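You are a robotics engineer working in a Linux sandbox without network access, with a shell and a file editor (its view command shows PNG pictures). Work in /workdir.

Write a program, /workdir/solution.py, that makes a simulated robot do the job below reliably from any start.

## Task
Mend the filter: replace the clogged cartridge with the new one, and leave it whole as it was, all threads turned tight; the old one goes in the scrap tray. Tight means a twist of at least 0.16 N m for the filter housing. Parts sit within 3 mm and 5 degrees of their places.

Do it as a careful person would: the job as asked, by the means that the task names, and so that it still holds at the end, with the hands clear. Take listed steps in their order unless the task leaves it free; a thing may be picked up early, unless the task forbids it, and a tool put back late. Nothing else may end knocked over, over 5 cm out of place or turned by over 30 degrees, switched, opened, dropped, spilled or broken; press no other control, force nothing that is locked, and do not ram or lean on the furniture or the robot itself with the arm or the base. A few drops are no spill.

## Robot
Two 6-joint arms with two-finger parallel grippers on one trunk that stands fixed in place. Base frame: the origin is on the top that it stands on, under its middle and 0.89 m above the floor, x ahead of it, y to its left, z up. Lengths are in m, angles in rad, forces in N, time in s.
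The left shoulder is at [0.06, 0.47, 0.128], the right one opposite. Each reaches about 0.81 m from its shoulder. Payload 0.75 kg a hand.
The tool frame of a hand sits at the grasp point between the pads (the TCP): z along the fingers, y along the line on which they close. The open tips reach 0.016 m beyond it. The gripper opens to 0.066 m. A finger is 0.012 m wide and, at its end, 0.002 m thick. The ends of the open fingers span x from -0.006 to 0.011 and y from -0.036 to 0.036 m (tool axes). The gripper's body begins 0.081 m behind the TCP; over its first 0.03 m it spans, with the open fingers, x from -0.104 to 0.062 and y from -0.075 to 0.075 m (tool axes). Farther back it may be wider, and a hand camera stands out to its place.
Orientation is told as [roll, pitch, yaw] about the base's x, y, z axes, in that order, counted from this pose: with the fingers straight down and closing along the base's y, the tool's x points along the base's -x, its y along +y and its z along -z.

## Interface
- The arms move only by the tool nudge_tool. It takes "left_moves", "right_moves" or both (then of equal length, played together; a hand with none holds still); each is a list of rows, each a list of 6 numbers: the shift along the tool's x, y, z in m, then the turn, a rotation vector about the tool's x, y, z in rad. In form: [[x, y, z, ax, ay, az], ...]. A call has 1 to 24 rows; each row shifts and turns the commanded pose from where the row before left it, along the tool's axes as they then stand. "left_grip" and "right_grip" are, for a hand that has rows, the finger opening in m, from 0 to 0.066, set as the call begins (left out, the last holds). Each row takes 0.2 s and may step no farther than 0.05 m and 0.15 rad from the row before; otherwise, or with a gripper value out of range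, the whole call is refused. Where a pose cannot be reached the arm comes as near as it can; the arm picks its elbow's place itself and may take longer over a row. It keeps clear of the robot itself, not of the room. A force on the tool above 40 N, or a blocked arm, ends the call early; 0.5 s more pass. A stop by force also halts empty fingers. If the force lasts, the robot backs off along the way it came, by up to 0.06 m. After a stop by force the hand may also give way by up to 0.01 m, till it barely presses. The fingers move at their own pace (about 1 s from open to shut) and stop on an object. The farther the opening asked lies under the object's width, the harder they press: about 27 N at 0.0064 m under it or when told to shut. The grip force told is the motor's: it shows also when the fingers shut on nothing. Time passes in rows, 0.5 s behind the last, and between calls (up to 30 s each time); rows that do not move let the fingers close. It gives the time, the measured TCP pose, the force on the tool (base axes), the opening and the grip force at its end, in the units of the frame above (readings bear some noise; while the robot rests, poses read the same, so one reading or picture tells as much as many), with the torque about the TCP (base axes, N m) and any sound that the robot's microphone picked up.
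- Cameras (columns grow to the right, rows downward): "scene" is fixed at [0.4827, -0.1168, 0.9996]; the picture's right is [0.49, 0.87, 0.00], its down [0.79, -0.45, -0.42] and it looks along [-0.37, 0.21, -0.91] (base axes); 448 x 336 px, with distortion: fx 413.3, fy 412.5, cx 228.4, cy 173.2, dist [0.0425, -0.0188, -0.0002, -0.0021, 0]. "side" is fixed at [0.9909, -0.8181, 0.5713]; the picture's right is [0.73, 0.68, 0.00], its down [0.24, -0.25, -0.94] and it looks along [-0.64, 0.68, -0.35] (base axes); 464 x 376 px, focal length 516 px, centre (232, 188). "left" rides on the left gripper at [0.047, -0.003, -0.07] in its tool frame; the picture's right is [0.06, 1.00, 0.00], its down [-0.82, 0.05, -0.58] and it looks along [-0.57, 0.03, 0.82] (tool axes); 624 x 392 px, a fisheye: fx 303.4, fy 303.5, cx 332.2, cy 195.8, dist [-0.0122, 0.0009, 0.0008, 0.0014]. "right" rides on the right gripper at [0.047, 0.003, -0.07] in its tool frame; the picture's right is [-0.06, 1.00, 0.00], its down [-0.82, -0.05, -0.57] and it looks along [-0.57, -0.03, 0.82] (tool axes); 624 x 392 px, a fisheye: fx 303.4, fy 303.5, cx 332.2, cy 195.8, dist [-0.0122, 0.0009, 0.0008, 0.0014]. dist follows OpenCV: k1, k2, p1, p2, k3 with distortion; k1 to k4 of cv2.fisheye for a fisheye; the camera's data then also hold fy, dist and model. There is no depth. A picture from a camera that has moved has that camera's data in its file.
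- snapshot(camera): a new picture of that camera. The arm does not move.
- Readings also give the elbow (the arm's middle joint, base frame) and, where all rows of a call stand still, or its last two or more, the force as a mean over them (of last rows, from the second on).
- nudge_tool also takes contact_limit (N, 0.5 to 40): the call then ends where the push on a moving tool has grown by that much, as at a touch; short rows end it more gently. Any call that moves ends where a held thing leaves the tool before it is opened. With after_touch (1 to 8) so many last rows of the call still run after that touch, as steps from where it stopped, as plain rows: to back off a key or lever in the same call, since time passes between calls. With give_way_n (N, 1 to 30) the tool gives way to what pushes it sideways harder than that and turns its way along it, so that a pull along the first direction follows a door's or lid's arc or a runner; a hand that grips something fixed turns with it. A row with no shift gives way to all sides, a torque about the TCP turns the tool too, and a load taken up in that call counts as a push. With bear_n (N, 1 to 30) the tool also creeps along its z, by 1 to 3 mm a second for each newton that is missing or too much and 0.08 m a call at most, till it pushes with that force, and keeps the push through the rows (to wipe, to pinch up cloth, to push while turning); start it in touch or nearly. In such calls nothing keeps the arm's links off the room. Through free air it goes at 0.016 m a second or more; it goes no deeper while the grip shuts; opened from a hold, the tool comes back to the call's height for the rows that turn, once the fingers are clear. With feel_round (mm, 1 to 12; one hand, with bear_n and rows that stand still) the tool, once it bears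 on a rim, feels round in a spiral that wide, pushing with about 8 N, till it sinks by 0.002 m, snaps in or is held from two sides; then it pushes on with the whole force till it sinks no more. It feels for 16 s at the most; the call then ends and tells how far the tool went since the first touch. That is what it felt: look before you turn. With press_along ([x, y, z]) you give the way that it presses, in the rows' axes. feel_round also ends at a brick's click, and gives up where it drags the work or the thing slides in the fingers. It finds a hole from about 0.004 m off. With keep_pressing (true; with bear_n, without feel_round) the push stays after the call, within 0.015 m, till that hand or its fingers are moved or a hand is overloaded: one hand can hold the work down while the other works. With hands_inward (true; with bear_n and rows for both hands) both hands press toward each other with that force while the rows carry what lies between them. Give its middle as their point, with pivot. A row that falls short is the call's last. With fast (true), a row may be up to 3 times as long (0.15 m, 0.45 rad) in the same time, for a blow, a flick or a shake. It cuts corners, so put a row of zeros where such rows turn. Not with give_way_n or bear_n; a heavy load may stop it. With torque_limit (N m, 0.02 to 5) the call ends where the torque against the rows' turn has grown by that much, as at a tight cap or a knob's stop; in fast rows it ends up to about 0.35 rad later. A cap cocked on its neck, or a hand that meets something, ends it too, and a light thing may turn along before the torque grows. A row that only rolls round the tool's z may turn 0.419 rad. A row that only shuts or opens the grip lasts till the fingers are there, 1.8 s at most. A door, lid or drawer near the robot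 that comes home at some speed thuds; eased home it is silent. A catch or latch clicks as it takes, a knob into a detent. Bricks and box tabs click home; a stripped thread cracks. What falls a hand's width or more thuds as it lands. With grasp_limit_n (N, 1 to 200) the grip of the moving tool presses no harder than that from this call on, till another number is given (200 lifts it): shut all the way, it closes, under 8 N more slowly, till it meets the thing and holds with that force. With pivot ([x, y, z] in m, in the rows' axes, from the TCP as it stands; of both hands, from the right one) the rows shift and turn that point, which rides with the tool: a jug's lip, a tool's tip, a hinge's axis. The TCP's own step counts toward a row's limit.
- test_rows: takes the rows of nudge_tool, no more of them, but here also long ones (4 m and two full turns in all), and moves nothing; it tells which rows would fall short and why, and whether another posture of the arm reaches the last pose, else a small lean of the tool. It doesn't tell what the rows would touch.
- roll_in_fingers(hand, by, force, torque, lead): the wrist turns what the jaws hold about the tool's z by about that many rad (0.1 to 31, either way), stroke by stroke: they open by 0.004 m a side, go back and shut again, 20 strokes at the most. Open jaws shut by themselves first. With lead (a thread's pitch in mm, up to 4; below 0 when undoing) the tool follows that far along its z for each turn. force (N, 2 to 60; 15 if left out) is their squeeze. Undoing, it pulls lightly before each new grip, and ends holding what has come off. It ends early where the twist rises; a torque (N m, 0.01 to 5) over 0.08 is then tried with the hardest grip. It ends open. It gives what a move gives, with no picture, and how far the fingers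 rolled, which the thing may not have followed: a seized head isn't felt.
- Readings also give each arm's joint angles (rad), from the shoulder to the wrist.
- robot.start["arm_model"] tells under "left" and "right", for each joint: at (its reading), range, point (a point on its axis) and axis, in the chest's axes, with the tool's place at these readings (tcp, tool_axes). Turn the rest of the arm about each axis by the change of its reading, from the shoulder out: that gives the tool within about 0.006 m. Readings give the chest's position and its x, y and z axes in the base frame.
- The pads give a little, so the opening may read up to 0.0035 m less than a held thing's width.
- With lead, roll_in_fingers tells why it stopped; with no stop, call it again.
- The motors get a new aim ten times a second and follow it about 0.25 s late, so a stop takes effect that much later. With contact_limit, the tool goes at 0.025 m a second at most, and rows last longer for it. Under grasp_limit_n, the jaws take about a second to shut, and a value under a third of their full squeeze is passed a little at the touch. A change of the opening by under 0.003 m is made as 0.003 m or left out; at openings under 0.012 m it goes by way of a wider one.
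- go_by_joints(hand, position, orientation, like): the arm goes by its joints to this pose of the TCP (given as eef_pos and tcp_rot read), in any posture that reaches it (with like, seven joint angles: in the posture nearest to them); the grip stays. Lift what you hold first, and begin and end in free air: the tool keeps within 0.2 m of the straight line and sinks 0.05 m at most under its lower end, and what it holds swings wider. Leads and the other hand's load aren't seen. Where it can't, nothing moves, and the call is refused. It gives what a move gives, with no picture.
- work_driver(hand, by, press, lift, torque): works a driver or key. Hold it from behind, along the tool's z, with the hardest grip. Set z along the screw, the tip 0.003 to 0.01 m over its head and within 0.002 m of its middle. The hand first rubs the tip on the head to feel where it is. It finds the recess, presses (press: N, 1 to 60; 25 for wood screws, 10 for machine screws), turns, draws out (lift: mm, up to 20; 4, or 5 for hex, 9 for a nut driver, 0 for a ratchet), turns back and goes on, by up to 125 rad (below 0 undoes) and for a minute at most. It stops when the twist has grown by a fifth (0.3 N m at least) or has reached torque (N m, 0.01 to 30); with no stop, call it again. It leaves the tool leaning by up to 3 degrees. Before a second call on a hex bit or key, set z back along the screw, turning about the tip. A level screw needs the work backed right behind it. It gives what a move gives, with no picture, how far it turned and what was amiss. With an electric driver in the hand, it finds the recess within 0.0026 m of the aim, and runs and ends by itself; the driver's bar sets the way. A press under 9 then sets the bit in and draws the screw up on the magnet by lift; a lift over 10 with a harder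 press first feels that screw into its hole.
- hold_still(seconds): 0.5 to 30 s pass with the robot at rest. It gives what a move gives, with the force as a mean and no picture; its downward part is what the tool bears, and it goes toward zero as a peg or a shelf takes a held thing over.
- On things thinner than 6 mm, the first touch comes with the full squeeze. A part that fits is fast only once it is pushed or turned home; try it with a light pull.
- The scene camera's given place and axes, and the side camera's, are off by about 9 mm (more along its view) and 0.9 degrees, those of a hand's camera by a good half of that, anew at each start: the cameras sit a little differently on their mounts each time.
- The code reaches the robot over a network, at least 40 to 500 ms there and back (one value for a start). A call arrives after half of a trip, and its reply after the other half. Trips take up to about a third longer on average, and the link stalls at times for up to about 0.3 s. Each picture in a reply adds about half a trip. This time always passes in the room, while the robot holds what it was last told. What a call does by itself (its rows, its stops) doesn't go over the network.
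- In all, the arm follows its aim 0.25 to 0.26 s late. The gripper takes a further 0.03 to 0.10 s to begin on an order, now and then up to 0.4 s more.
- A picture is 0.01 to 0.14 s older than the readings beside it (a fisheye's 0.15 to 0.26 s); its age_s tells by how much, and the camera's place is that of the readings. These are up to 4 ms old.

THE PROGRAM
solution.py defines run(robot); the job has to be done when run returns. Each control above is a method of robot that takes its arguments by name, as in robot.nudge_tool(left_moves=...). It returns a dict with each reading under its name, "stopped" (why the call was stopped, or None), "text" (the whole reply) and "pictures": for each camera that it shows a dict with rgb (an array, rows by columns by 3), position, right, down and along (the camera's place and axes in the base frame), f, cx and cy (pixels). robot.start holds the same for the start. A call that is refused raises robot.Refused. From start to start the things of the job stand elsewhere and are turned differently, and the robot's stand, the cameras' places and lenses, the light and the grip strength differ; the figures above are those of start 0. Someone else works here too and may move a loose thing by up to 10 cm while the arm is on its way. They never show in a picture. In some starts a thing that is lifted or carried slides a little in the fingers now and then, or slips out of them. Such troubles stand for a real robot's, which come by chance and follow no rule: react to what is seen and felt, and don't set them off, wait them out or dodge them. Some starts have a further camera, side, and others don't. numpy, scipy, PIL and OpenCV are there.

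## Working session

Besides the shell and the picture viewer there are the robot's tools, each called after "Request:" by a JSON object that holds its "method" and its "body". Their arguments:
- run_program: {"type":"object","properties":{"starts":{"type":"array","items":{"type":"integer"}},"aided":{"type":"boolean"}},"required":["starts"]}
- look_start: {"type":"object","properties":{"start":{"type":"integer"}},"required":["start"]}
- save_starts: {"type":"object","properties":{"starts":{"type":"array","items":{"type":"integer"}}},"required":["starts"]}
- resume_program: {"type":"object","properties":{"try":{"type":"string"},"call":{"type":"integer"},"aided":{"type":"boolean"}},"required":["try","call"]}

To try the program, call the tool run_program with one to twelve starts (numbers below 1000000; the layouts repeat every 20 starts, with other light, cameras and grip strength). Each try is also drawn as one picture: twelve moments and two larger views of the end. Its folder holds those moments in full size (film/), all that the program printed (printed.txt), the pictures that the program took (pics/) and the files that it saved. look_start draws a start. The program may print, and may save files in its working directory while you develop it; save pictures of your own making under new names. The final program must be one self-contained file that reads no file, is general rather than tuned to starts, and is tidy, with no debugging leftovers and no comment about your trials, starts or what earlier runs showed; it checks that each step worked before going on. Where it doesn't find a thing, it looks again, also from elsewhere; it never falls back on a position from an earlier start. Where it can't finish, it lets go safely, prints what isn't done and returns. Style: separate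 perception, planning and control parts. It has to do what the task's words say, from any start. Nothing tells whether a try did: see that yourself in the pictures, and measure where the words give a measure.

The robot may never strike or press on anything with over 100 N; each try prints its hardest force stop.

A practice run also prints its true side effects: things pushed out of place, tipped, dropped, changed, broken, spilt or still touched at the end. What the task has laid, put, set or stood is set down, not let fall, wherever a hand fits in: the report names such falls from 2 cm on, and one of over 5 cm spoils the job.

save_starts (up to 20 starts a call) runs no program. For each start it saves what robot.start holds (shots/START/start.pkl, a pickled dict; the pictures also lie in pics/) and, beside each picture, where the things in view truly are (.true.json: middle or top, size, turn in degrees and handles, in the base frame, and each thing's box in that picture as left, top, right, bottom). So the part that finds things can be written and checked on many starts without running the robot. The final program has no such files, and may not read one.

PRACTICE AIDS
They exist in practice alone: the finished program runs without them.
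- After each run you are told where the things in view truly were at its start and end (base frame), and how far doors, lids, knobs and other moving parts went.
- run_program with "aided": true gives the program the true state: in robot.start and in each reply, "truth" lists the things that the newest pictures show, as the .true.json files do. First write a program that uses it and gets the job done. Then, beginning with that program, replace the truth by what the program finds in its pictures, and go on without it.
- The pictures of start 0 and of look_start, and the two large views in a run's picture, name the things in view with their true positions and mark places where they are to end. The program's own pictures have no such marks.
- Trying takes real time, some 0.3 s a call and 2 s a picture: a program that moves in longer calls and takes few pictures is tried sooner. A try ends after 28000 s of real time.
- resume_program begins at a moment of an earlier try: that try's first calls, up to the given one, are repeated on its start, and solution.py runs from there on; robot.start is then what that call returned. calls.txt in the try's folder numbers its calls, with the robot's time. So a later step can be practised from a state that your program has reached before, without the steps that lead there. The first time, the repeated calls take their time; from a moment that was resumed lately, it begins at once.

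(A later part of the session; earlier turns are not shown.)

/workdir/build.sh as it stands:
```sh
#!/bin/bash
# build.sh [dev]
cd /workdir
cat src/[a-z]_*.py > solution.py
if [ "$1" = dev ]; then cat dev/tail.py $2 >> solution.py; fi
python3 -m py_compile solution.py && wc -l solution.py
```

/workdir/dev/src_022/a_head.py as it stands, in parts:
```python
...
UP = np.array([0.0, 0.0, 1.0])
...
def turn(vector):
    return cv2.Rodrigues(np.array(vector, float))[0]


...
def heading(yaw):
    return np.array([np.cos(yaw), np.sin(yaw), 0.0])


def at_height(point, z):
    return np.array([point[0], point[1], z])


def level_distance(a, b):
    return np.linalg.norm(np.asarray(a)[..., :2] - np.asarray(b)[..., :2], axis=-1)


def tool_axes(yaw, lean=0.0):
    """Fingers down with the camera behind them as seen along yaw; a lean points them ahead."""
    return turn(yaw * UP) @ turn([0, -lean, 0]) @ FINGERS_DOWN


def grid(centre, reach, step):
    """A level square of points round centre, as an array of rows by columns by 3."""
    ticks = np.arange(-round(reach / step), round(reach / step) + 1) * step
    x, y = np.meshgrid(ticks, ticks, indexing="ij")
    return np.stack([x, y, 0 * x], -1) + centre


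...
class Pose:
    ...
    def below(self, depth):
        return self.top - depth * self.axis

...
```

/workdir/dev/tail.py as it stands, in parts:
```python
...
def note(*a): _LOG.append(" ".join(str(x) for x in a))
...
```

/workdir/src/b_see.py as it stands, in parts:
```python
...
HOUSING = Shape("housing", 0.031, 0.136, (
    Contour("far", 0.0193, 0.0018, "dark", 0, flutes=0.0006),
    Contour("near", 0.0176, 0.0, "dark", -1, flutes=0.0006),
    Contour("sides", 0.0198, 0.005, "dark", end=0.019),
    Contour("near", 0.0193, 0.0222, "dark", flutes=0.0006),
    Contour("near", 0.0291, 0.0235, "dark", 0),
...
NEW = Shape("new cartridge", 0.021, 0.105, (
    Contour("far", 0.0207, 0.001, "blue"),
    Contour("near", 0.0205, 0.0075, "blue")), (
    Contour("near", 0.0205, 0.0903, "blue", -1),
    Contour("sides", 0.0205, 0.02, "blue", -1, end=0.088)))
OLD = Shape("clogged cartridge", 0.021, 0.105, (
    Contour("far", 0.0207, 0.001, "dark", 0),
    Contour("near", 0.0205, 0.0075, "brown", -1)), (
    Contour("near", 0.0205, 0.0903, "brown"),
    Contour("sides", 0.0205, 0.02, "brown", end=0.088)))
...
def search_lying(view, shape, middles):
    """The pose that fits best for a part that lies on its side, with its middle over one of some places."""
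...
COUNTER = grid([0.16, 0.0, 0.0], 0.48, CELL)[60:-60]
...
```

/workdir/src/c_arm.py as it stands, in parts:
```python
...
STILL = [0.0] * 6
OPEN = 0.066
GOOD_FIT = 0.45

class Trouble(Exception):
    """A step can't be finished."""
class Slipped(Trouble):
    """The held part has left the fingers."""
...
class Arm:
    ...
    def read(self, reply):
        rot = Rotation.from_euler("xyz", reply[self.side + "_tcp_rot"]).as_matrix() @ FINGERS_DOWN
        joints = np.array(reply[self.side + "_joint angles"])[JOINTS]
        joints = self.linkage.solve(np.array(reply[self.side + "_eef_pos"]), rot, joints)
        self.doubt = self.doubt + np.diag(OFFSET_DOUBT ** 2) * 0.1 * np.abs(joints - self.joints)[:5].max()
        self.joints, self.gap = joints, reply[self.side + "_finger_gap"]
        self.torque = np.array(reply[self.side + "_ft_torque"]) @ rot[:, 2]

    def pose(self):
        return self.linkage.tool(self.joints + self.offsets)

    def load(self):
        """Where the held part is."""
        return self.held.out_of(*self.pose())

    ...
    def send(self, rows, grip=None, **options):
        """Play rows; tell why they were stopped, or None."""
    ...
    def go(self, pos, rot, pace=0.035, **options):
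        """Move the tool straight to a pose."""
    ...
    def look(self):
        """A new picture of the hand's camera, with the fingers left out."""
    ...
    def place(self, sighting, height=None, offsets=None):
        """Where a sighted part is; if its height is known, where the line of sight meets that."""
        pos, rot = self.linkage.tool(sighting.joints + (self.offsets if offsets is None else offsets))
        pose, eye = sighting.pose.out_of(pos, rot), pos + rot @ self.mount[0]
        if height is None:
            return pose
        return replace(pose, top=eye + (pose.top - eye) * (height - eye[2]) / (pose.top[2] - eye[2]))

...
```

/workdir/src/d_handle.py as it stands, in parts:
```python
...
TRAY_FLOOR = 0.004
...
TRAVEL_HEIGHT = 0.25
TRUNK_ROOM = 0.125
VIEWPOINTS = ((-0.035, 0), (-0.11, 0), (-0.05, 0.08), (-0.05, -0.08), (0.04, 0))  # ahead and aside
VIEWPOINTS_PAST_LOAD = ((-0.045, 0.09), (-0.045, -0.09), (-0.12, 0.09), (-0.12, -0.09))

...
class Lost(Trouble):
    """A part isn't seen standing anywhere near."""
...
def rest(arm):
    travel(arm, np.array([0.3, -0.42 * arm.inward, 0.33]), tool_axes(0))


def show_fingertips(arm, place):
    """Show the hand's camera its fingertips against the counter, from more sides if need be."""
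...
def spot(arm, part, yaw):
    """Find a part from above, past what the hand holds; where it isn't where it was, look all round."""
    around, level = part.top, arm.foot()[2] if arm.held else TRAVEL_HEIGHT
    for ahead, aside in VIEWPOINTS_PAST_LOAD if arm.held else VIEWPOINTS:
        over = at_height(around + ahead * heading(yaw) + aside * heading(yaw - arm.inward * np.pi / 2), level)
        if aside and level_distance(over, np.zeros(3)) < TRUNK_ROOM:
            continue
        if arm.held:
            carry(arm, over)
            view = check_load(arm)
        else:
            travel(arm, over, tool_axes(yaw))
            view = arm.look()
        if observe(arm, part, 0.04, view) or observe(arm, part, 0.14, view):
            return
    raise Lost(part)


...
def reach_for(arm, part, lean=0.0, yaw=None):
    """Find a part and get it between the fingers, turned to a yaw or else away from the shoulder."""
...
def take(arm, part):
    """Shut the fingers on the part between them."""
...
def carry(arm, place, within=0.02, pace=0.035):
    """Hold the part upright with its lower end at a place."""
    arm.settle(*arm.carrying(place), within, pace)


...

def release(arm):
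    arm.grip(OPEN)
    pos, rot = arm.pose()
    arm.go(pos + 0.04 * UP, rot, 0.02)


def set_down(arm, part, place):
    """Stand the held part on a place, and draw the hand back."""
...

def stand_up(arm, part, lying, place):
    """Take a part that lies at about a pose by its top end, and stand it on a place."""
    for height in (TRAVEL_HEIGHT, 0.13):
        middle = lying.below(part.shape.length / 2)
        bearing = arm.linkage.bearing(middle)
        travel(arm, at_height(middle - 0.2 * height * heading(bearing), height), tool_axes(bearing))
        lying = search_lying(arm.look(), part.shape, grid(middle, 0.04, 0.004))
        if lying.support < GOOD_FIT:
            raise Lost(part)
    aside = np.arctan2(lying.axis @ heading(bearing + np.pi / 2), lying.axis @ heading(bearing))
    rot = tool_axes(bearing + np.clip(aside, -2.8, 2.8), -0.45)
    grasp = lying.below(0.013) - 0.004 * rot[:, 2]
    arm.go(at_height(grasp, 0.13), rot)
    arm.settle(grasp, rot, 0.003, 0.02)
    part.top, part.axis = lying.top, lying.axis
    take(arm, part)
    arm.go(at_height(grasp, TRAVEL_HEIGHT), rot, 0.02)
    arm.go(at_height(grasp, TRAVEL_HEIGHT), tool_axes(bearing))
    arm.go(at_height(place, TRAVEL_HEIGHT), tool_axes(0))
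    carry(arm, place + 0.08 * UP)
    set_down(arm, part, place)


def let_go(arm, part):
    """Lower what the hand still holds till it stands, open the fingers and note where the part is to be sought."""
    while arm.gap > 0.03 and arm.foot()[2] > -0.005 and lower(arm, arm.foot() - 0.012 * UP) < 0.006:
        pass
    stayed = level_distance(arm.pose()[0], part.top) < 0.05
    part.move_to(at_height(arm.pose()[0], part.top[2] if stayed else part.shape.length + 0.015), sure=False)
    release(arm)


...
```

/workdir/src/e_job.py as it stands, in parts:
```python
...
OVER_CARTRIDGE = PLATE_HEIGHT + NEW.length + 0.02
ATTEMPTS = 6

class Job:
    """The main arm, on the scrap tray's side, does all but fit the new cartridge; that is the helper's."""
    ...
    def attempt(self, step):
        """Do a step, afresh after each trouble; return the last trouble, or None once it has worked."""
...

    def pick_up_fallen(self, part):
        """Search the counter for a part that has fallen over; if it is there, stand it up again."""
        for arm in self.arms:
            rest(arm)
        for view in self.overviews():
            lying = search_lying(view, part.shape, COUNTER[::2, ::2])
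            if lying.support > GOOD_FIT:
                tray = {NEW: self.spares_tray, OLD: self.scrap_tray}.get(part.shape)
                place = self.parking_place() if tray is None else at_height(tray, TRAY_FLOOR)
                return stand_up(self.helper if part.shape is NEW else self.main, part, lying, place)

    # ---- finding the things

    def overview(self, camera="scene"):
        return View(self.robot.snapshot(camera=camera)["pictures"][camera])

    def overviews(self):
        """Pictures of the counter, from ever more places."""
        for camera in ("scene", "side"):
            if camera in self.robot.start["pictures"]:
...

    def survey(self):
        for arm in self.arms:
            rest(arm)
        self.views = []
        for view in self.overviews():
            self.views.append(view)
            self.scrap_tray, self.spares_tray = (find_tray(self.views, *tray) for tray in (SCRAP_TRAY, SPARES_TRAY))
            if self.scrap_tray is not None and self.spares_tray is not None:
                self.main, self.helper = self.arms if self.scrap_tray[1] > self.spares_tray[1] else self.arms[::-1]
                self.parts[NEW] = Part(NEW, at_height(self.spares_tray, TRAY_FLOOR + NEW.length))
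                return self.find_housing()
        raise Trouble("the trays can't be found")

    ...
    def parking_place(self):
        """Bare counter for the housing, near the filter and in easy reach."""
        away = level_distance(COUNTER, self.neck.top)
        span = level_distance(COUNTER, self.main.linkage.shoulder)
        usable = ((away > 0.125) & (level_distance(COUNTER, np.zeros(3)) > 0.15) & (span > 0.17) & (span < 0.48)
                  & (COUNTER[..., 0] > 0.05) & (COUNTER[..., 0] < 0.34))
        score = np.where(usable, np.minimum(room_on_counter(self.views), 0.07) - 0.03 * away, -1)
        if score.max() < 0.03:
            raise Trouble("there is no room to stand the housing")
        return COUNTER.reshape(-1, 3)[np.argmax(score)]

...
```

View /workdir/v/m.png

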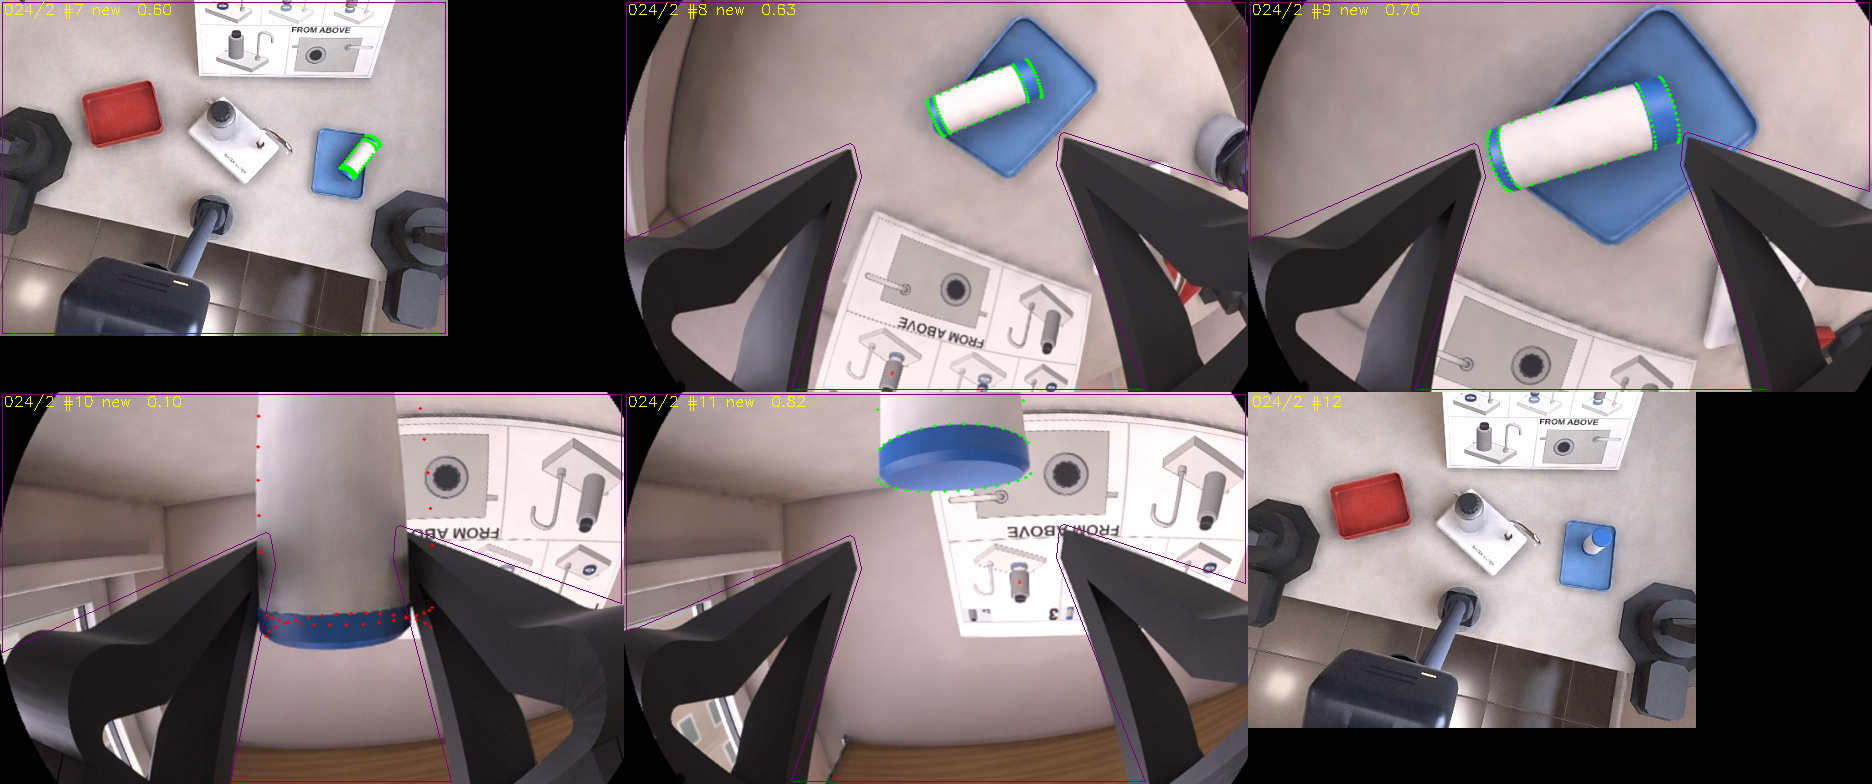

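```bash
cd /workdir && python3 - <<'E'
import re
p='src/d_handle.py'; s=open(p).read()
a=s.index('def stand_up('); b=s.index('def let_go(')
new='''def feel_down(arm, pos, rot):
    """Come down on a pose from over the tops of all things, gently; tell whether the way was free."""
    pos_now, rot_now = arm.pose()
    arm.go(at_height(pos_now, TRAVEL_HEIGHT), rot_now)
    arm.go(at_height(pos, TRAVEL_HEIGHT), rot)
    arm.go(at_height(pos, TRAVEL_HEIGHT - 0.02), rot)
    return not arm.go(pos, rot, 0.01, free=False, contact_limit=GENTLE)


def find_lying(arm, part, lying):
    """Look closely at a part that lies at about a pose."""
    for height in (TRAVEL_HEIGHT - 0.025, 0.13):
        middle = lying.below(part.shape.length / 2)
        bearing = arm.linkage.bearing(middle)
        feel_down(arm, at_height(middle - 0.2 * height * heading(bearing), height), tool_axes(bearing))
        lying = search_lying(arm.look(), part.shape, grid(middle, 0.04, 0.004))
        if lying.support < GOOD_FIT:
            raise Lost(part)
    return lying


def take_lying(arm, part, lying, lean):
    """Grip a lying part by its top end and lift it; tell whether the hand had room for that at a lean."""
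    bearing = arm.linkage.bearing(lying.top)
    aside = np.arctan2(lying.axis @ heading(bearing + np.pi / 2), lying.axis @ heading(bearing))
    rot = tool_axes(bearing + np.clip(aside, -2.8, 2.8), lean)
    grasp = lying.below(0.013) - 0.004 * rot[:, 2]
    if not feel_down(arm, grasp, rot) and arm.pose()[0][2] > grasp[2] + 0.008:
        return False
    part.top, part.axis = lying.top, lying.axis
    take(arm, part)
    arm.go(at_height(grasp, TRAVEL_HEIGHT), rot, 0.02)
    arm.go(at_height(grasp, TRAVEL_HEIGHT), tool_axes(bearing, max(lean, 0)))
    return True


def stand_up(arm, part, lying, place):
    """Stand a part that lies at about a pose on a place. The hand has to lean toward the part's foot for
    that; where there is no room for it, the part is first laid on the place."""
    lying = find_lying(arm, part, lying)
    if not take_lying(arm, part, lying, -0.45):
        lean = next((lean for lean in (0.0, 0.45) if take_lying(arm, part, lying, lean)), None)
        if lean is None:
            raise Trouble(f"the {part.shape.name} lies where the hand can't get at it")
        feel_down(arm, place + [part.shape.length / 2 - 0.013, 0, part.shape.radius], tool_axes(0, lean))
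        lying = arm.load()
        release(arm)
        return stand_up(arm, part, lying, place)
    arm.go(at_height(place, TRAVEL_HEIGHT), tool_axes(0))
    carry(arm, place + 0.08 * UP)
    set_down(arm, part, place)


'''
s=s[:a]+new+s[b:]
s=s.replace("TRUNK_ROOM = 0.125\n","TRUNK_ROOM = 0.125\nGENTLE = 16  # newtons, a little over what the joints' friction adds to the force that is read\n")
s=s.replace('''        return stand_up(arm, part, lying, place)
    arm.go(at_height(place''','''        raise Lost(part)
    arm.go(at_height(place''').replace("        lying = arm.load()\n        release(arm)\n        raise Lost","        release(arm)\n        raise Lost")
open(p,'w').write(s)
p='src/e_job.py'; s=open(p).read()
s=s.replace("ATTEMPTS = 6","ATTEMPTS = 8")
open(p,'w').write(s)
E
cat > dev/exp_topple.py <<'E'

# ---- practice only: lay the new cartridge down somewhere, and pick it up again
def _exp(robot):
    job = Job(robot); job.survey()
    arm, new = job.helper, job.parts[NEW]
    rng = np.random.default_rng(int(abs(robot.start["left_eef_pos"][0] * 1e5 + robot.start["right_eef_pos"][1] * 1e6)))
    tray = new.top.copy()
    show_fingertips(arm, new.top)
    reach_for(arm, new, 0.1, 0.0 if level_distance(new.top, arm.linkage.shoulder) < 0.35 else None)
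    take(arm, new)
    arm.go(arm.pose()[0] + 0.06 * UP, arm.pose()[1])
    where = at_height(tray + (rng.uniform(-0.02, 0.02, 3) if rng.random() < 0.5 else [0.13, 0.06 * arm.inward, 0]), 0.125)
    yaw = rng.uniform(-np.pi, np.pi)
    arm.go(at_height(where, 0.17), tool_axes(0, 0.1))
    arm.go(where - 0.012 * UP, turn(0.6 * heading(yaw)) @ tool_axes(0, 0.1))
    release(arm)
    rest(arm); note('===== pick up')
    first = [1]
    def step():
        if first: first.pop(); raise Lost(new)
        spot(arm, new, arm.linkage.bearing(new.top))
    print("result:", job.attempt(step)); rest(arm); job.overview()
_run0 = _exp
E
./build.sh dev dev/exp_topple.py
```

```text
1428 solution.py
```

Request:
{"method": "run_program", "body": {"starts": [0,9,6,25,2,3], "aided": true}}

```text
start 0: the program ran to its end; ended at 246 s after 82 calls; force stops 0; side effects: none; picture: runs/025_start0/film.png
truly, at the start (base frame, m): water filter base middle [0.204, 0.009, 0.098], turned 99.0 degrees; new cartridge middle [0.124, 0.279, 0.057], turned 98.0 degrees; filter housing middle [0.212, -0.037, 0.093], turned 99.0 degrees; scrap top [0.075, -0.234, 0.004], turned 81.0 degrees; scrap tray middle [0.075, -0.234, 0.015], turned 81.0 degrees; blue saucer tray middle [0.086, 0.273, 0.006], turned 98.0 degrees
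truly, at the end (base frame, m): water filter base middle [0.204, 0.009, 0.098], turned 99.0 degrees; new cartridge middle [0.096, 0.267, 0.057], turned -55.0 degrees; filter housing middle [0.212, -0.037, 0.093], turned 99.0 degrees; scrap top [0.075, -0.234, 0.004], turned 81.0 degrees; blue saucer tray middle [0.085, 0.274, 0.006], turned 98.0 degrees; scrap tray middle [0.075, -0.234, 0.015], turned 81.0 degrees
trouble at call 36 the new cartridge can't be found
result: None
calls 82 pics 19 t 245.5

start 9: the program ran to its end; ended at 580 s after 182 calls; force stops 0; side effects: none; picture: runs/025_start9/film.png
truly, at the start (base frame, m): water filter base middle [0.142, 0.04, 0.098], turned 95.0 degrees; new cartridge middle [0.109, 0.282, 0.057], turned 78.0 degrees; filter housing middle [0.146, -0.006, 0.093], turned 95.0 degrees; scrap top [0.147, -0.257, 0.004], turned 77.0 degrees; scrap tray middle [0.147, -0.257, 0.015], turned 77.0 degrees; blue saucer tray middle [0.072, 0.289, 0.006], turned 78.0 degrees
truly, at the end (base frame, m): water filter base middle [0.141, 0.04, 0.098], turned 95.0 degrees; new cartridge middle [0.073, 0.29, 0.057], turned -132.0 degrees; filter housing middle [0.146, -0.006, 0.093], turned 95.0 degrees; scrap top [0.147, -0.257, 0.004], turned 77.0 degrees; scrap tray middle [0.147, -0.257, 0.015], turned 77.0 degrees; blue saucer tray middle [0.061, 0.277, 0.006], turned 85.0 degrees
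truly, parts that move: pizza box left back ear turns from 90 (shut) to 0 (open) degrees: 0 at the start, 0 to 0 on the way, 0 at the end; pizza box left side turns from 90 (shut) to 0 (open) degrees: 0 at the start, 0 to 0 on the way, 0 at the end
trouble at call 39 the new cartridge can't be found
trouble at call 73 the new cartridge has slipped out of the fingers
trouble at call 90 the new cartridge can't be found
trouble at call 135 the new cartridge can't be found
result: None
calls 182 pics 31 t 579.7

start 6: the program ran to its end; ended at 367 s after 117 calls; force stops 0; side effects: none; picture: runs/025_start6/film.png
truly, at the start (base frame, m): water filter base middle [0.175, -0.009, 0.098], turned -107.0 degrees; new cartridge middle [0.06, -0.271, 0.057], turned -111.0 degrees; filter housing middle [0.188, 0.035, 0.093], turned -107.0 degrees; scrap top [0.151, 0.252, 0.004], turned -60.0 degrees; water filter leaflet middle [0.424, -0.112, 0.133], turned -97.0 degrees; scrap tray middle [0.151, 0.252, 0.015], turned -60.0 degrees; blue saucer tray middle [0.095, -0.284, 0.006], turned -111.0 degrees
truly, at the end (base frame, m): water filter base middle [0.175, -0.009, 0.098], turned -107.0 degrees; new cartridge middle [0.084, -0.295, 0.057], turned 7.0 degrees; filter housing middle [0.188, 0.035, 0.093], turned -107.0 degrees; scrap top [0.151, 0.252, 0.004], turned -60.0 degrees; scrap tray middle [0.151, 0.252, 0.015], turned -60.0 degrees; blue saucer tray middle [0.095, -0.284, 0.006], turned -111.0 degrees; water filter leaflet middle [0.424, -0.112, 0.133], turned -97.0 degrees
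trouble at call 29 the new cartridge can't be found
trouble at call 72 the new cartridge can't be found
result: None
calls 117 pics 18 t 366.3

start 25: the program ran to its end; ended at 196 s after 52 calls; force stops 0; side effects: none; picture: runs/025_start25/film.png
truly, at the start (base frame, m): water filter base middle [0.178, -0.013, 0.098], turned -123.0 degrees; new cartridge middle [0.034, -0.246, 0.057], turned -85.0 degrees; filter housing middle [0.203, 0.026, 0.093], turned -123.0 degrees; scrap top [0.128, 0.257, 0.004], turned -61.0 degrees; water filter leaflet middle [0.463, -0.021, 0.133], turned -91.0 degrees; scrap tray middle [0.128, 0.257, 0.015], turned -61.0 degrees; blue saucer tray middle [0.072, -0.243, 0.006], turned -85.0 degrees
truly, at the end (base frame, m): water filter base middle [0.178, -0.013, 0.098], turned -123.0 degrees; new cartridge middle [0.077, -0.16, 0.053], turned -94.0 degrees; filter housing middle [0.203, 0.026, 0.093], turned -123.0 degrees; scrap top [0.128, 0.257, 0.004], turned -61.0 degrees; scrap tray middle [0.128, 0.257, 0.015], turned -61.0 degrees; blue saucer tray middle [0.073, -0.248, 0.006], turned -86.0 degrees
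trouble at call 27 the new cartridge can't be found
result: None
calls 52 pics 13 t 195.4

start 2: the program ran to its end; ended at 202 s after 72 calls; force stops 0; side effects: none; picture: runs/025_start2/film.png
truly, at the start (base frame, m): water filter base middle [0.187, -0.016, 0.098], turned -121.0 degrees; new cartridge middle [0.153, -0.269, 0.057], turned -86.0 degrees; filter housing middle [0.211, 0.023, 0.093], turned -121.0 degrees; scrap top [0.196, 0.263, 0.004], turned -63.0 degrees; water filter leaflet middle [0.471, -0.077, 0.133], turned -79.0 degrees; scrap tray middle [0.196, 0.263, 0.015], turned -63.0 degrees; blue saucer tray middle [0.191, -0.266, 0.006], turned -86.0 degrees
truly, at the end (base frame, m): water filter base middle [0.187, -0.016, 0.098], turned -121.0 degrees; new cartridge middle [0.215, -0.268, 0.057], turned -44.0 degrees; filter housing middle [0.211, 0.023, 0.093], turned -121.0 degrees; scrap top [0.196, 0.263, 0.004], turned -63.0 degrees; scrap tray middle [0.196, 0.263, 0.015], turned -63.0 degrees; blue saucer tray middle [0.191, -0.266, 0.006], turned -86.0 degrees
trouble at call 28 the new cartridge can't be found
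result: None
calls 72 pics 14 t 201.4

start 3: the program ran to its end; ended at 200 s after 69 calls; force stops 0; side effects: none; picture: runs/025_start3/film.png
truly, at the start (base frame, m): water filter base middle [0.266, -0.043, 0.098], turned -78.0 degrees; new cartridge middle [0.08, -0.284, 0.057], turned -119.0 degrees; filter housing middle [0.257, 0.002, 0.093], turned -78.0 degrees; scrap top [0.081, 0.223, 0.004], turned -70.0 degrees; water filter leaflet middle [0.494, -0.124, 0.133], turned -94.0 degrees; blue saucer tray middle [0.113, -0.303, 0.006], turned -119.0 degrees; scrap tray middle [0.081, 0.223, 0.015], turned -70.0 degrees
truly, at the end (base frame, m): water filter base middle [0.266, -0.043, 0.098], turned -78.0 degrees; new cartridge middle [0.088, -0.292, 0.057], turned -128.0 degrees; filter housing middle [0.257, 0.002, 0.093], turned -78.0 degrees; scrap top [0.081, 0.223, 0.004], turned -70.0 degrees; blue saucer tray middle [0.113, -0.303, 0.006], turned -119.0 degrees; water filter leaflet middle [0.494, -0.124, 0.133], turned -94.0 degrees; scrap tray middle [0.081, 0.223, 0.015], turned -70.0 degrees
trouble at call 26 the new cartridge can't be found
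result: None
calls 69 pics 14 t 199.8
```

```bash
cd /workdir && for s in 9 6; do echo "--- $s"; sed -n '/pick up/,$p' runs/025_start$s/trace.txt | grep -E "STOP|SLIP|TROUBLE|lying new|take/grip|release/grip|contact_limit" | cut -c1-250; done; grep -h contact_limit runs/025_start[023]/trace.txt | cut -c1-200
```

```text
--- 9
!!!!! TROUBLE the new cartridge can't be found
   pic12 lying new cartridge sup 0.49 flipped 0.37 top [223.2, 209.0, 9.8] axis [ 0.99 -0.16  0.05] ([0.177, 0.208, 0.026], 83, 'err', [-5.5, 9.5, -18.6])
#51 t129 l find_lying/feel_down/go n5  {'contact_limit': 16} p [153.7, 259.2, 224.0] gap 65.7 Fz 4.1 Tz -0.04  
   pic13 lying new cartridge sup 0.63 flipped 0.56 top [123.1, 213.9, 24.0] axis [-0.99  0.16  0.07] ([0.177, 0.208, 0.026], 83, 'err', [-2.2, -2.2, -5.6])
#56 t151 l find_lying/feel_down/go n20  {'contact_limit': 16} p [164.0, 228.6, 130.3] gap 65.7 Fz 3.5 Tz 0.02  
   pic14 lying new cartridge sup 0.57 flipped 0.45 top [124.3, 216.1, 31.7] axis [-0.98  0.16  0.11] ([0.177, 0.208, 0.026], 83, 'err', [-1.2, -0.4, -0.4])
#62 t181 l take_lying/feel_down/go n34  {'contact_limit': 16} p [134.6, 215.6, 118.4] gap 65.7 Fz -2.3 Tz -0.07 STOP stopped in row 19 (left hand): the force on the tool changed by as much as was asked; the commanded pose now l 
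#66 t196 l take_lying/feel_down/go n34  {'contact_limit': 16} p [137.6, 215.7, 97.5] gap 65.7 Fz -2.4 Tz -0.00 STOP stopped in row 22 (left hand): the force on the tool changed by as much as was asked; the commanded pose now l 
#71 t214 l take_lying/feel_down/go n34  {'contact_limit': 16} p [137.5, 211.9, 34.6] gap 65.7 Fz 3.8 Tz -0.07  
#72 t216 l take_lying/take/grip n1 0  p [137.1, 211.9, 34.2] gap 40.7 Fz 4.7 Tz 0.12  
#73 t219.0 SLIP the new cartridge has slipped out of the fingers [139.5, 212.8, 148.4]  stopped in row 11 (left hand): the held thing left the tool; the commanded pose is now the measured one []
!!!!! TROUBLE the new cartridge has slipped out of the fingers
#74 t221 l let_go/release/grip n1 0.066  p [139.3, 212.8, 148.4] gap 65.7 Fz -1.0 Tz -0.04  
!!!!! TROUBLE the new cartridge can't be found
   pic20 lying new cartridge sup 0.48 flipped 0.35 top [209.8, 205.8, 6.4] axis [0.99 0.08 0.12] ([0.164, 0.193, 0.021], 90, 'err', [-6.1, 8.4, -21.0])
#103 t295 l find_lying/feel_down/go n5  {'contact_limit': 16} p [141.3, 244.6, 224.8] gap 65.7 Fz 2.6 Tz 0.07  
   pic21 lying new cartridge sup 0.55 flipped 0.46 top [107.3, 188.1, 24.7] axis [-0.99 -0.1   0.04] ([0.164, 0.193, 0.021], 90, 'err', [-4.5, 0.4, 1.6])
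#108 t317 l find_lying/feel_down/go n19  {'contact_limit': 16} p [151.9, 218.0, 130.2] gap 65.7 Fz 2.5 Tz 0.04  
   pic22 lying new cartridge sup 0.59 flipped 0.47 top [110.3, 187.1, 22.0] axis [-0.99 -0.11  0.01] ([0.164, 0.193, 0.021], 90, 'err', [-1.5, 0.1, 0.4])
#114 t346 l take_lying/feel_down/go n35  {'contact_limit': 16} p [129.8, 189.5, 175.0] gap 65.7 Fz -2.3 Tz -0.04 STOP stopped in row 13 (left hand): the force on the tool changed by as much as was asked; the commanded pose now l 
#118 t360 l take_lying/feel_down/go n35  {'contact_limit': 16} p [126.2, 186.8, 102.6] gap 65.7 Fz -1.3 Tz -0.01 STOP stopped in row 21 (left hand): the force on the tool changed by as much as was asked; the commanded pose now l 
#123 t378 l take_lying/feel_down/go n35  {'contact_limit': 16} p [123.3, 188.3, 27.3] gap 65.7 Fz 3.3 Tz -0.03  
#124 t380 l take_lying/take/grip n1 0  p [122.6, 188.2, 26.8] gap 39.5 Fz 3.4 Tz -0.00  
#133 t414 l stand_up/feel_down/go n35  {'contact_limit': 16} p [112.7, 294.5, 29.9] foot [20.8, 294.0, 22.6] Fz 9.3 Tz 0.16  
#134 t415 l stand_up/release/grip n1 0.066  p [112.7, 294.6, 29.8] gap 65.7 Fz 6.7 Tz 0.12  
!!!!! TROUBLE the new cartridge can't be found
   pic23 lying new cartridge sup 0.43 flipped 0.40 top [121.3, 298.5, 30.3] axis [ 1.   -0.05  0.07] ([0.066, 0.296, 0.025], 90, 'err', [3.0, 4.9, 1.4])
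   pic24 lying new cartridge sup 0.59 flipped 0.45 top [98.2, 311.4, 16.8] axis [ 1.    0.04 -0.  ] ([0.066, 0.296, 0.025], 90, 'err', [-20.3, 13.1, -8.2])
#148 t469 l find_lying/feel_down/go n5  {'contact_limit': 16} p [50.2, 353.2, 225.5] gap 66.1 Fz 3.4 Tz -0.12  
   pic25 lying new cartridge sup 0.67 flipped 0.60 top [113.6, 296.3, 25.0] axis [ 1.   -0.06 -0.03] ([0.066, 0.296, 0.025], 90, 'err', [-4.8, 3.6, 1.7])
#153 t488 l find_lying/feel_down/go n20  {'contact_limit': 16} p [61.2, 325.5, 130.1] gap 66.1 Fz 3.2 Tz 0.02  
   pic26 lying new cartridge sup 0.66 flipped 0.42 top [115.6, 295.5, 25.2] axis [ 1.   -0.06 -0.03] ([0.066, 0.296, 0.025], 90, 'err', [-2.8, 2.6, 2.0])
#160 t521 l take_lying/feel_down/go n35  {'contact_limit': 16} p [100.9, 298.3, 31.5] gap 66.1 Fz 3.1 Tz -0.02  
#161 t523 l take_lying/take/grip n1 0  p [100.4, 298.4, 31.3] gap 40.7 Fz 3.4 Tz 0.07  
#173 t558 l set_down/release/grip n1 0.066  p [70.1, 295.3, 93.6] gap 66.1 Fz -1.8 Tz -0.05  
--- 6
!!!!! TROUBLE the new cartridge can't be found
   pic8 lying new cartridge sup 0.56 flipped 0.47 top [77.8, -263.4, 8.3] axis [0.27 0.96 0.1 ] ([0.071, -0.289, 0.028], 85, 'err', [-7.6, -24.6, -24.9])
#42 t108 r find_lying/feel_down/go n5  {'contact_limit': 16} p [62.7, -358.0, 223.9] gap 65.9 Fz 3.0 Tz -0.06  
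   pic9 lying new cartridge sup 0.56 flipped 0.51 top [55.6, -341.3, 35.6] axis [-0.35 -0.93  0.08] ([0.071, -0.289, 0.028], 85, 'err', [3.0, -3.3, 3.6])
#47 t130 r find_lying/feel_down/go n20  {'contact_limit': 16} p [72.6, -319.3, 130.0] gap 65.9 Fz 3.5 Tz 0.05  
   pic10 lying new cartridge sup 0.55 flipped 0.48 top [55.4, -339.4, 35.9] axis [-0.35 -0.93  0.1 ] ([0.071, -0.289, 0.028], 85, 'err', [2.7, -1.5, 2.4])
#54 t165 r take_lying/feel_down/go n33  {'contact_limit': 16} p [60.2, -328.1, 111.9] gap 65.9 Fz 4.4 Tz -0.05 STOP out of reach ["right joints allow a turn about the tool's z of: [0.873, 0.0]"]
#59 t183 r take_lying/feel_down/go n33  {'contact_limit': 16} p [60.0, -326.9, 42.0] gap 65.9 Fz 4.4 Tz -0.03  
#60 t184 r take_lying/take/grip n1 0  p [59.7, -327.1, 41.5] gap 40.2 Fz 1.7 Tz 0.02  
#70 t223 r stand_up/feel_down/go n35  {'contact_limit': 16} p [123.5, -300.2, 35.1] foot [32.3, -300.6, 19.0] Fz 3.5 Tz 0.02 STOP stopped in row 8 (right hand): the force on the tool changed by as much as was asked; the commanded pose now l 
#71 t224 r stand_up/release/grip n1 0.066  p [123.5, -300.2, 35.1] gap 65.9 Fz 1.3 Tz 0.04  
!!!!! TROUBLE the new cartridge can't be found
   pic11 lying new cartridge sup 0.52 flipped 0.44 top [24.7, -322.9, 15.9] axis [-0.99  0.01  0.14] ([0.08, -0.303, 0.025], 90, 'err', [-3.3, -20.5, -16.6])
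#84 t265 r find_lying/feel_down/go n5  {'contact_limit': 16} p [71.4, -368.3, 224.9] gap 65.9 Fz 3.4 Tz -0.10  
   pic12 lying new cartridge sup 0.73 flipped 0.50 top [135.1, -304.8, 25.1] axis [ 1.    0.02 -0.03] ([0.08, -0.303, 0.025], 90, 'err', [2.6, -3.0, 1.5])
#89 t282 r find_lying/feel_down/go n20  {'contact_limit': 16} p [79.3, -331.7, 128.8] gap 65.9 Fz 2.9 Tz 0.11  
   pic13 lying new cartridge sup 0.69 flipped 0.37 top [134.7, -304.1, 25.4] axis [ 1.    0.01 -0.01] ([0.08, -0.303, 0.025], 90, 'err', [2.2, -1.8, 0.9])
#96 t310 r take_lying/feel_down/go n35  {'contact_limit': 16} p [123.9, -303.7, 29.6] gap 65.9 Fz 3.0 Tz 0.04  
#97 t312 r take_lying/take/grip n1 0  p [123.2, -303.6, 29.2] gap 40.3 Fz 2.0 Tz 0.08  
#108 t345 r set_down/release/grip n1 0.066  p [81.3, -299.0, 96.0] gap 65.9 Fz -2.6 Tz 0.04  
#48 t130 l find_lying/feel_down/go n5  {'contact_limit': 16} p [204.2, 228.6, 224.5] gap 65.8 Fz 2.6 Tz -0.08  
#53 t148 l find_lying/feel_down/go n19  {'contact_limit': 16} p [200.2, 213.1, 130.9] gap 65.8 Fz 4.1 Tz 0.06  
#60 t182 l take_lying/feel_down/go n35  {'contact_limit': 16} p [178.1, 196.5, 27.7] gap 65.8 Fz 4.1 Tz 0.02  
#40 t100 r find_lying/feel_down/go n5  {'contact_limit': 16} p [213.4, -324.6, 225.6] gap 65.9 Fz 2.4 Tz -0.09  
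#45 t119 r find_lying/feel_down/go n20  {'contact_limit': 16} p [208.3, -303.8, 130.5] gap 65.9 Fz 2.7 Tz -0.03  
#52 t151 r take_lying/feel_down/go n34  {'contact_limit': 16} p [259.9, -303.8, 33.7] gap 65.9 Fz 3.9 Tz 0.05  
#38 t99 r find_lying/feel_down/go n5  {'contact_limit': 16} p [82.7, -350.0, 224.5] gap 65.8 Fz 4.5 Tz -0.01  
#43 t117 r find_lying/feel_down/go n20  {'contact_limit': 16} p [105.6, -338.6, 128.3] gap 65.8 Fz 2.1 Tz 0.03  
#49 t147 r take_lying/feel_down/go n35  {'contact_limit': 16} p [154.7, -301.9, 27.2] gap 65.8 Fz 3.9 Tz 0.03  
```

View /workdir/runs/025_start9/film.png

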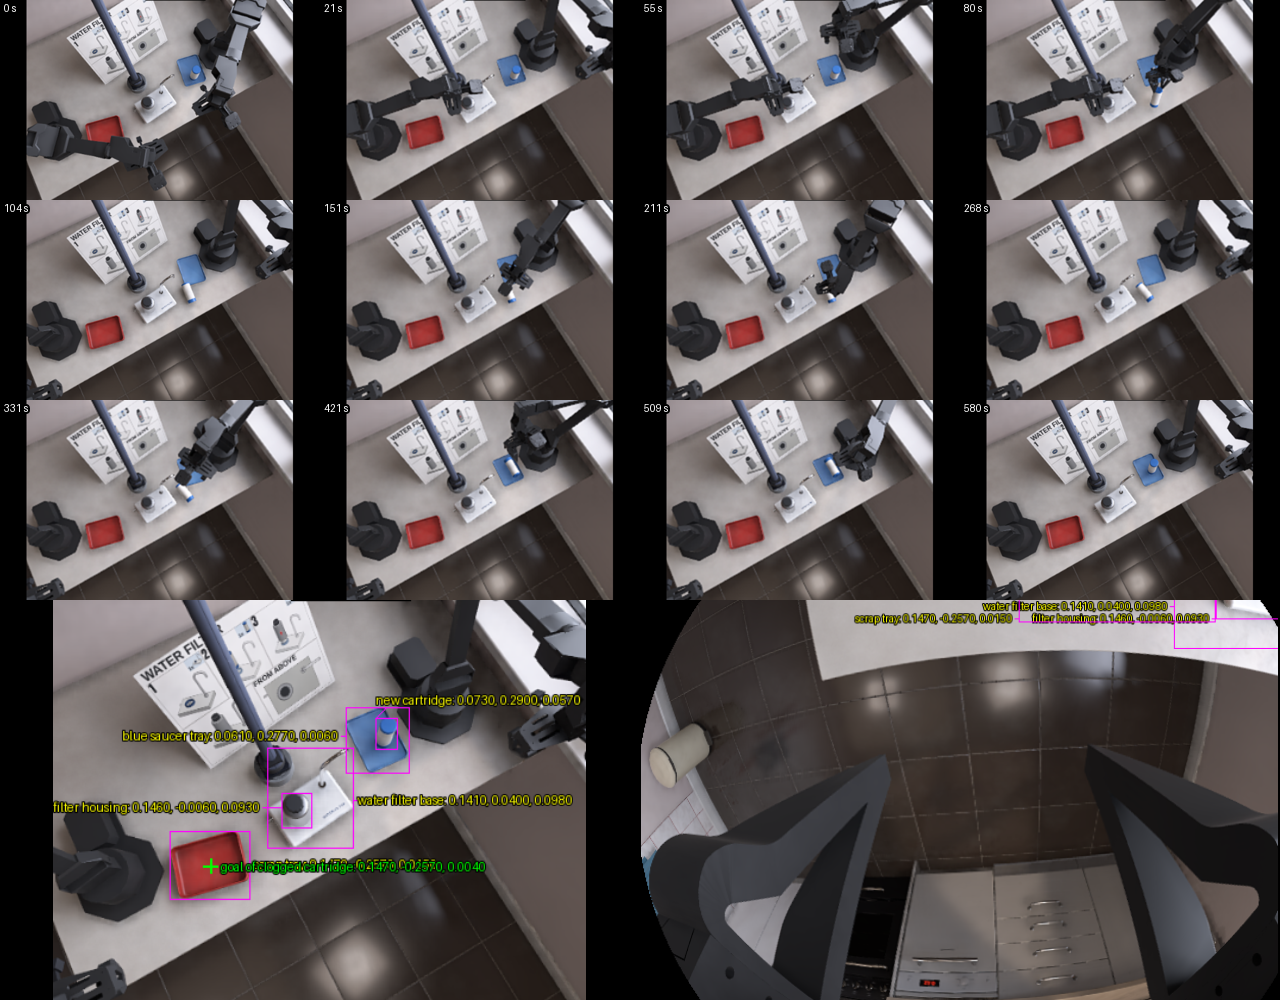

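```bash
cd /workdir && python3 - <<'E'
p='src/d_handle.py'; s=open(p).read()
s=s.replace('''    """Look closely at a part that lies at about a pose."""''','''    """The pose of a part that seems to lie at about a pose, from a close look, or None."""''')
s=s.replace('''        if lying.support < GOOD_FIT:
            raise Lost(part)
    return lying''','''        if lying.support < GOOD_FIT:
            return None
    return lying''')
s=s.replace('''    """Stand a part that lies at about a pose on a place. The hand has to lean toward the part's foot for
    that; where there is no room for it, the part is first laid on the place."""
    lying = find_lying(arm, part, lying)
''','''    """Stand a lying part on a place. The fingers have to lean toward the part's foot for that; where there
    is no room for it, the part is only laid on the place, to be sought again."""
''')
open(p,'w').write(s)
p='src/e_job.py'; s=open(p).read()
a=s.index('    def pick_up_fallen('); b=s.index('    # ---- finding the things')
s=s[:a]+'''    def pick_up_fallen(self, part):
        """Search the counter for a part that has fallen over; if it is there, stand it up again."""
        arm = self.helper if part.shape is NEW else self.main
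        tray = {NEW: self.spares_tray, OLD: self.scrap_tray}.get(part.shape)
        place = self.parking_place() if tray is None else at_height(tray, TRAY_FLOOR)
        self.rest_arms()
        for view in self.overviews():
            lying = search_lying(view, part.shape, COUNTER[::2, ::2][WORK_AREA[::2, ::2]])
            lying = lying.support > FAIR_FIT and find_lying(arm, part, lying)
            if lying:
                return stand_up(arm, part, lying, place)
            rest(arm)

    def rest_arms(self):
        for arm in self.arms:
            rest(arm)

'''+s[b:]
s=s.replace('''    def survey(self):
        for arm in self.arms:
            rest(arm)
''','''    def survey(self):
        self.rest_arms()
''')
s=s.replace('''        usable = ((away > 0.125) & (level_distance(COUNTER, np.zeros(3)) > 0.15) & (span > 0.17) & (span < 0.48)
                  & (COUNTER[..., 0] > 0.05) & (COUNTER[..., 0] < 0.34))
''','''        usable = ((away > 0.125) & (level_distance(COUNTER, np.zeros(3)) > 0.15) & (span > 0.17) & (span < 0.48)
                  & (COUNTER[..., 0] > 0.05) & WORK_AREA)
''')
s=s.replace("ATTEMPTS = 8","WORK_AREA = COUNTER[..., 0] < 0.34\nATTEMPTS = 8")
open(p,'w').write(s)
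p='src/c_arm.py'; s=open(p).read()
s=s.replace("GOOD_FIT = 0.45","FAIR_FIT, GOOD_FIT = 0.33, 0.45")
open(p,'w').write(s)
E
cat > dev/exp_topple2.py <<'E'

# ---- practice only: tip the housing and the old cartridge over during the job
_rng = np.random.default_rng(5)
def _tip(arm, where, length):
    yaw = _rng.uniform(-np.pi, np.pi); note("===== tipping over", arm.shape.name)
    arm.go(at_height(where, 0.25), tool_axes(0, 0.1))
    arm.go(at_height(where, length + 0.06), tool_axes(0, 0.1))
    arm.go(at_height(where, length + 0.005), turn(0.6 * heading(yaw)) @ tool_axes(0, 0.1), free=False)
    arm.send([STILL], OPEN); arm.gap = 0.02
    raise Slipped("tipped over for practice")
_set_down0, _todo = set_down, [HOUSING, OLD]
def set_down(arm, part, place):
    global _rng
    if part.shape in _todo:
        _todo.remove(part.shape); _rng = np.random.default_rng(int(abs(place[0] * 1e6)))
        _tip(arm, place + ([0.1, 0, 0] if part.shape is OLD and _rng.random() < 0.3 else 0), part.shape.length)
    return _set_down0(arm, part, place)
_fit_new0 = Job.fit_new
def _end(s): raise SystemError("enough")
Job.fit_new = _end
E
./build.sh dev dev/exp_topple2.py
```

```text
1430 solution.py
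```

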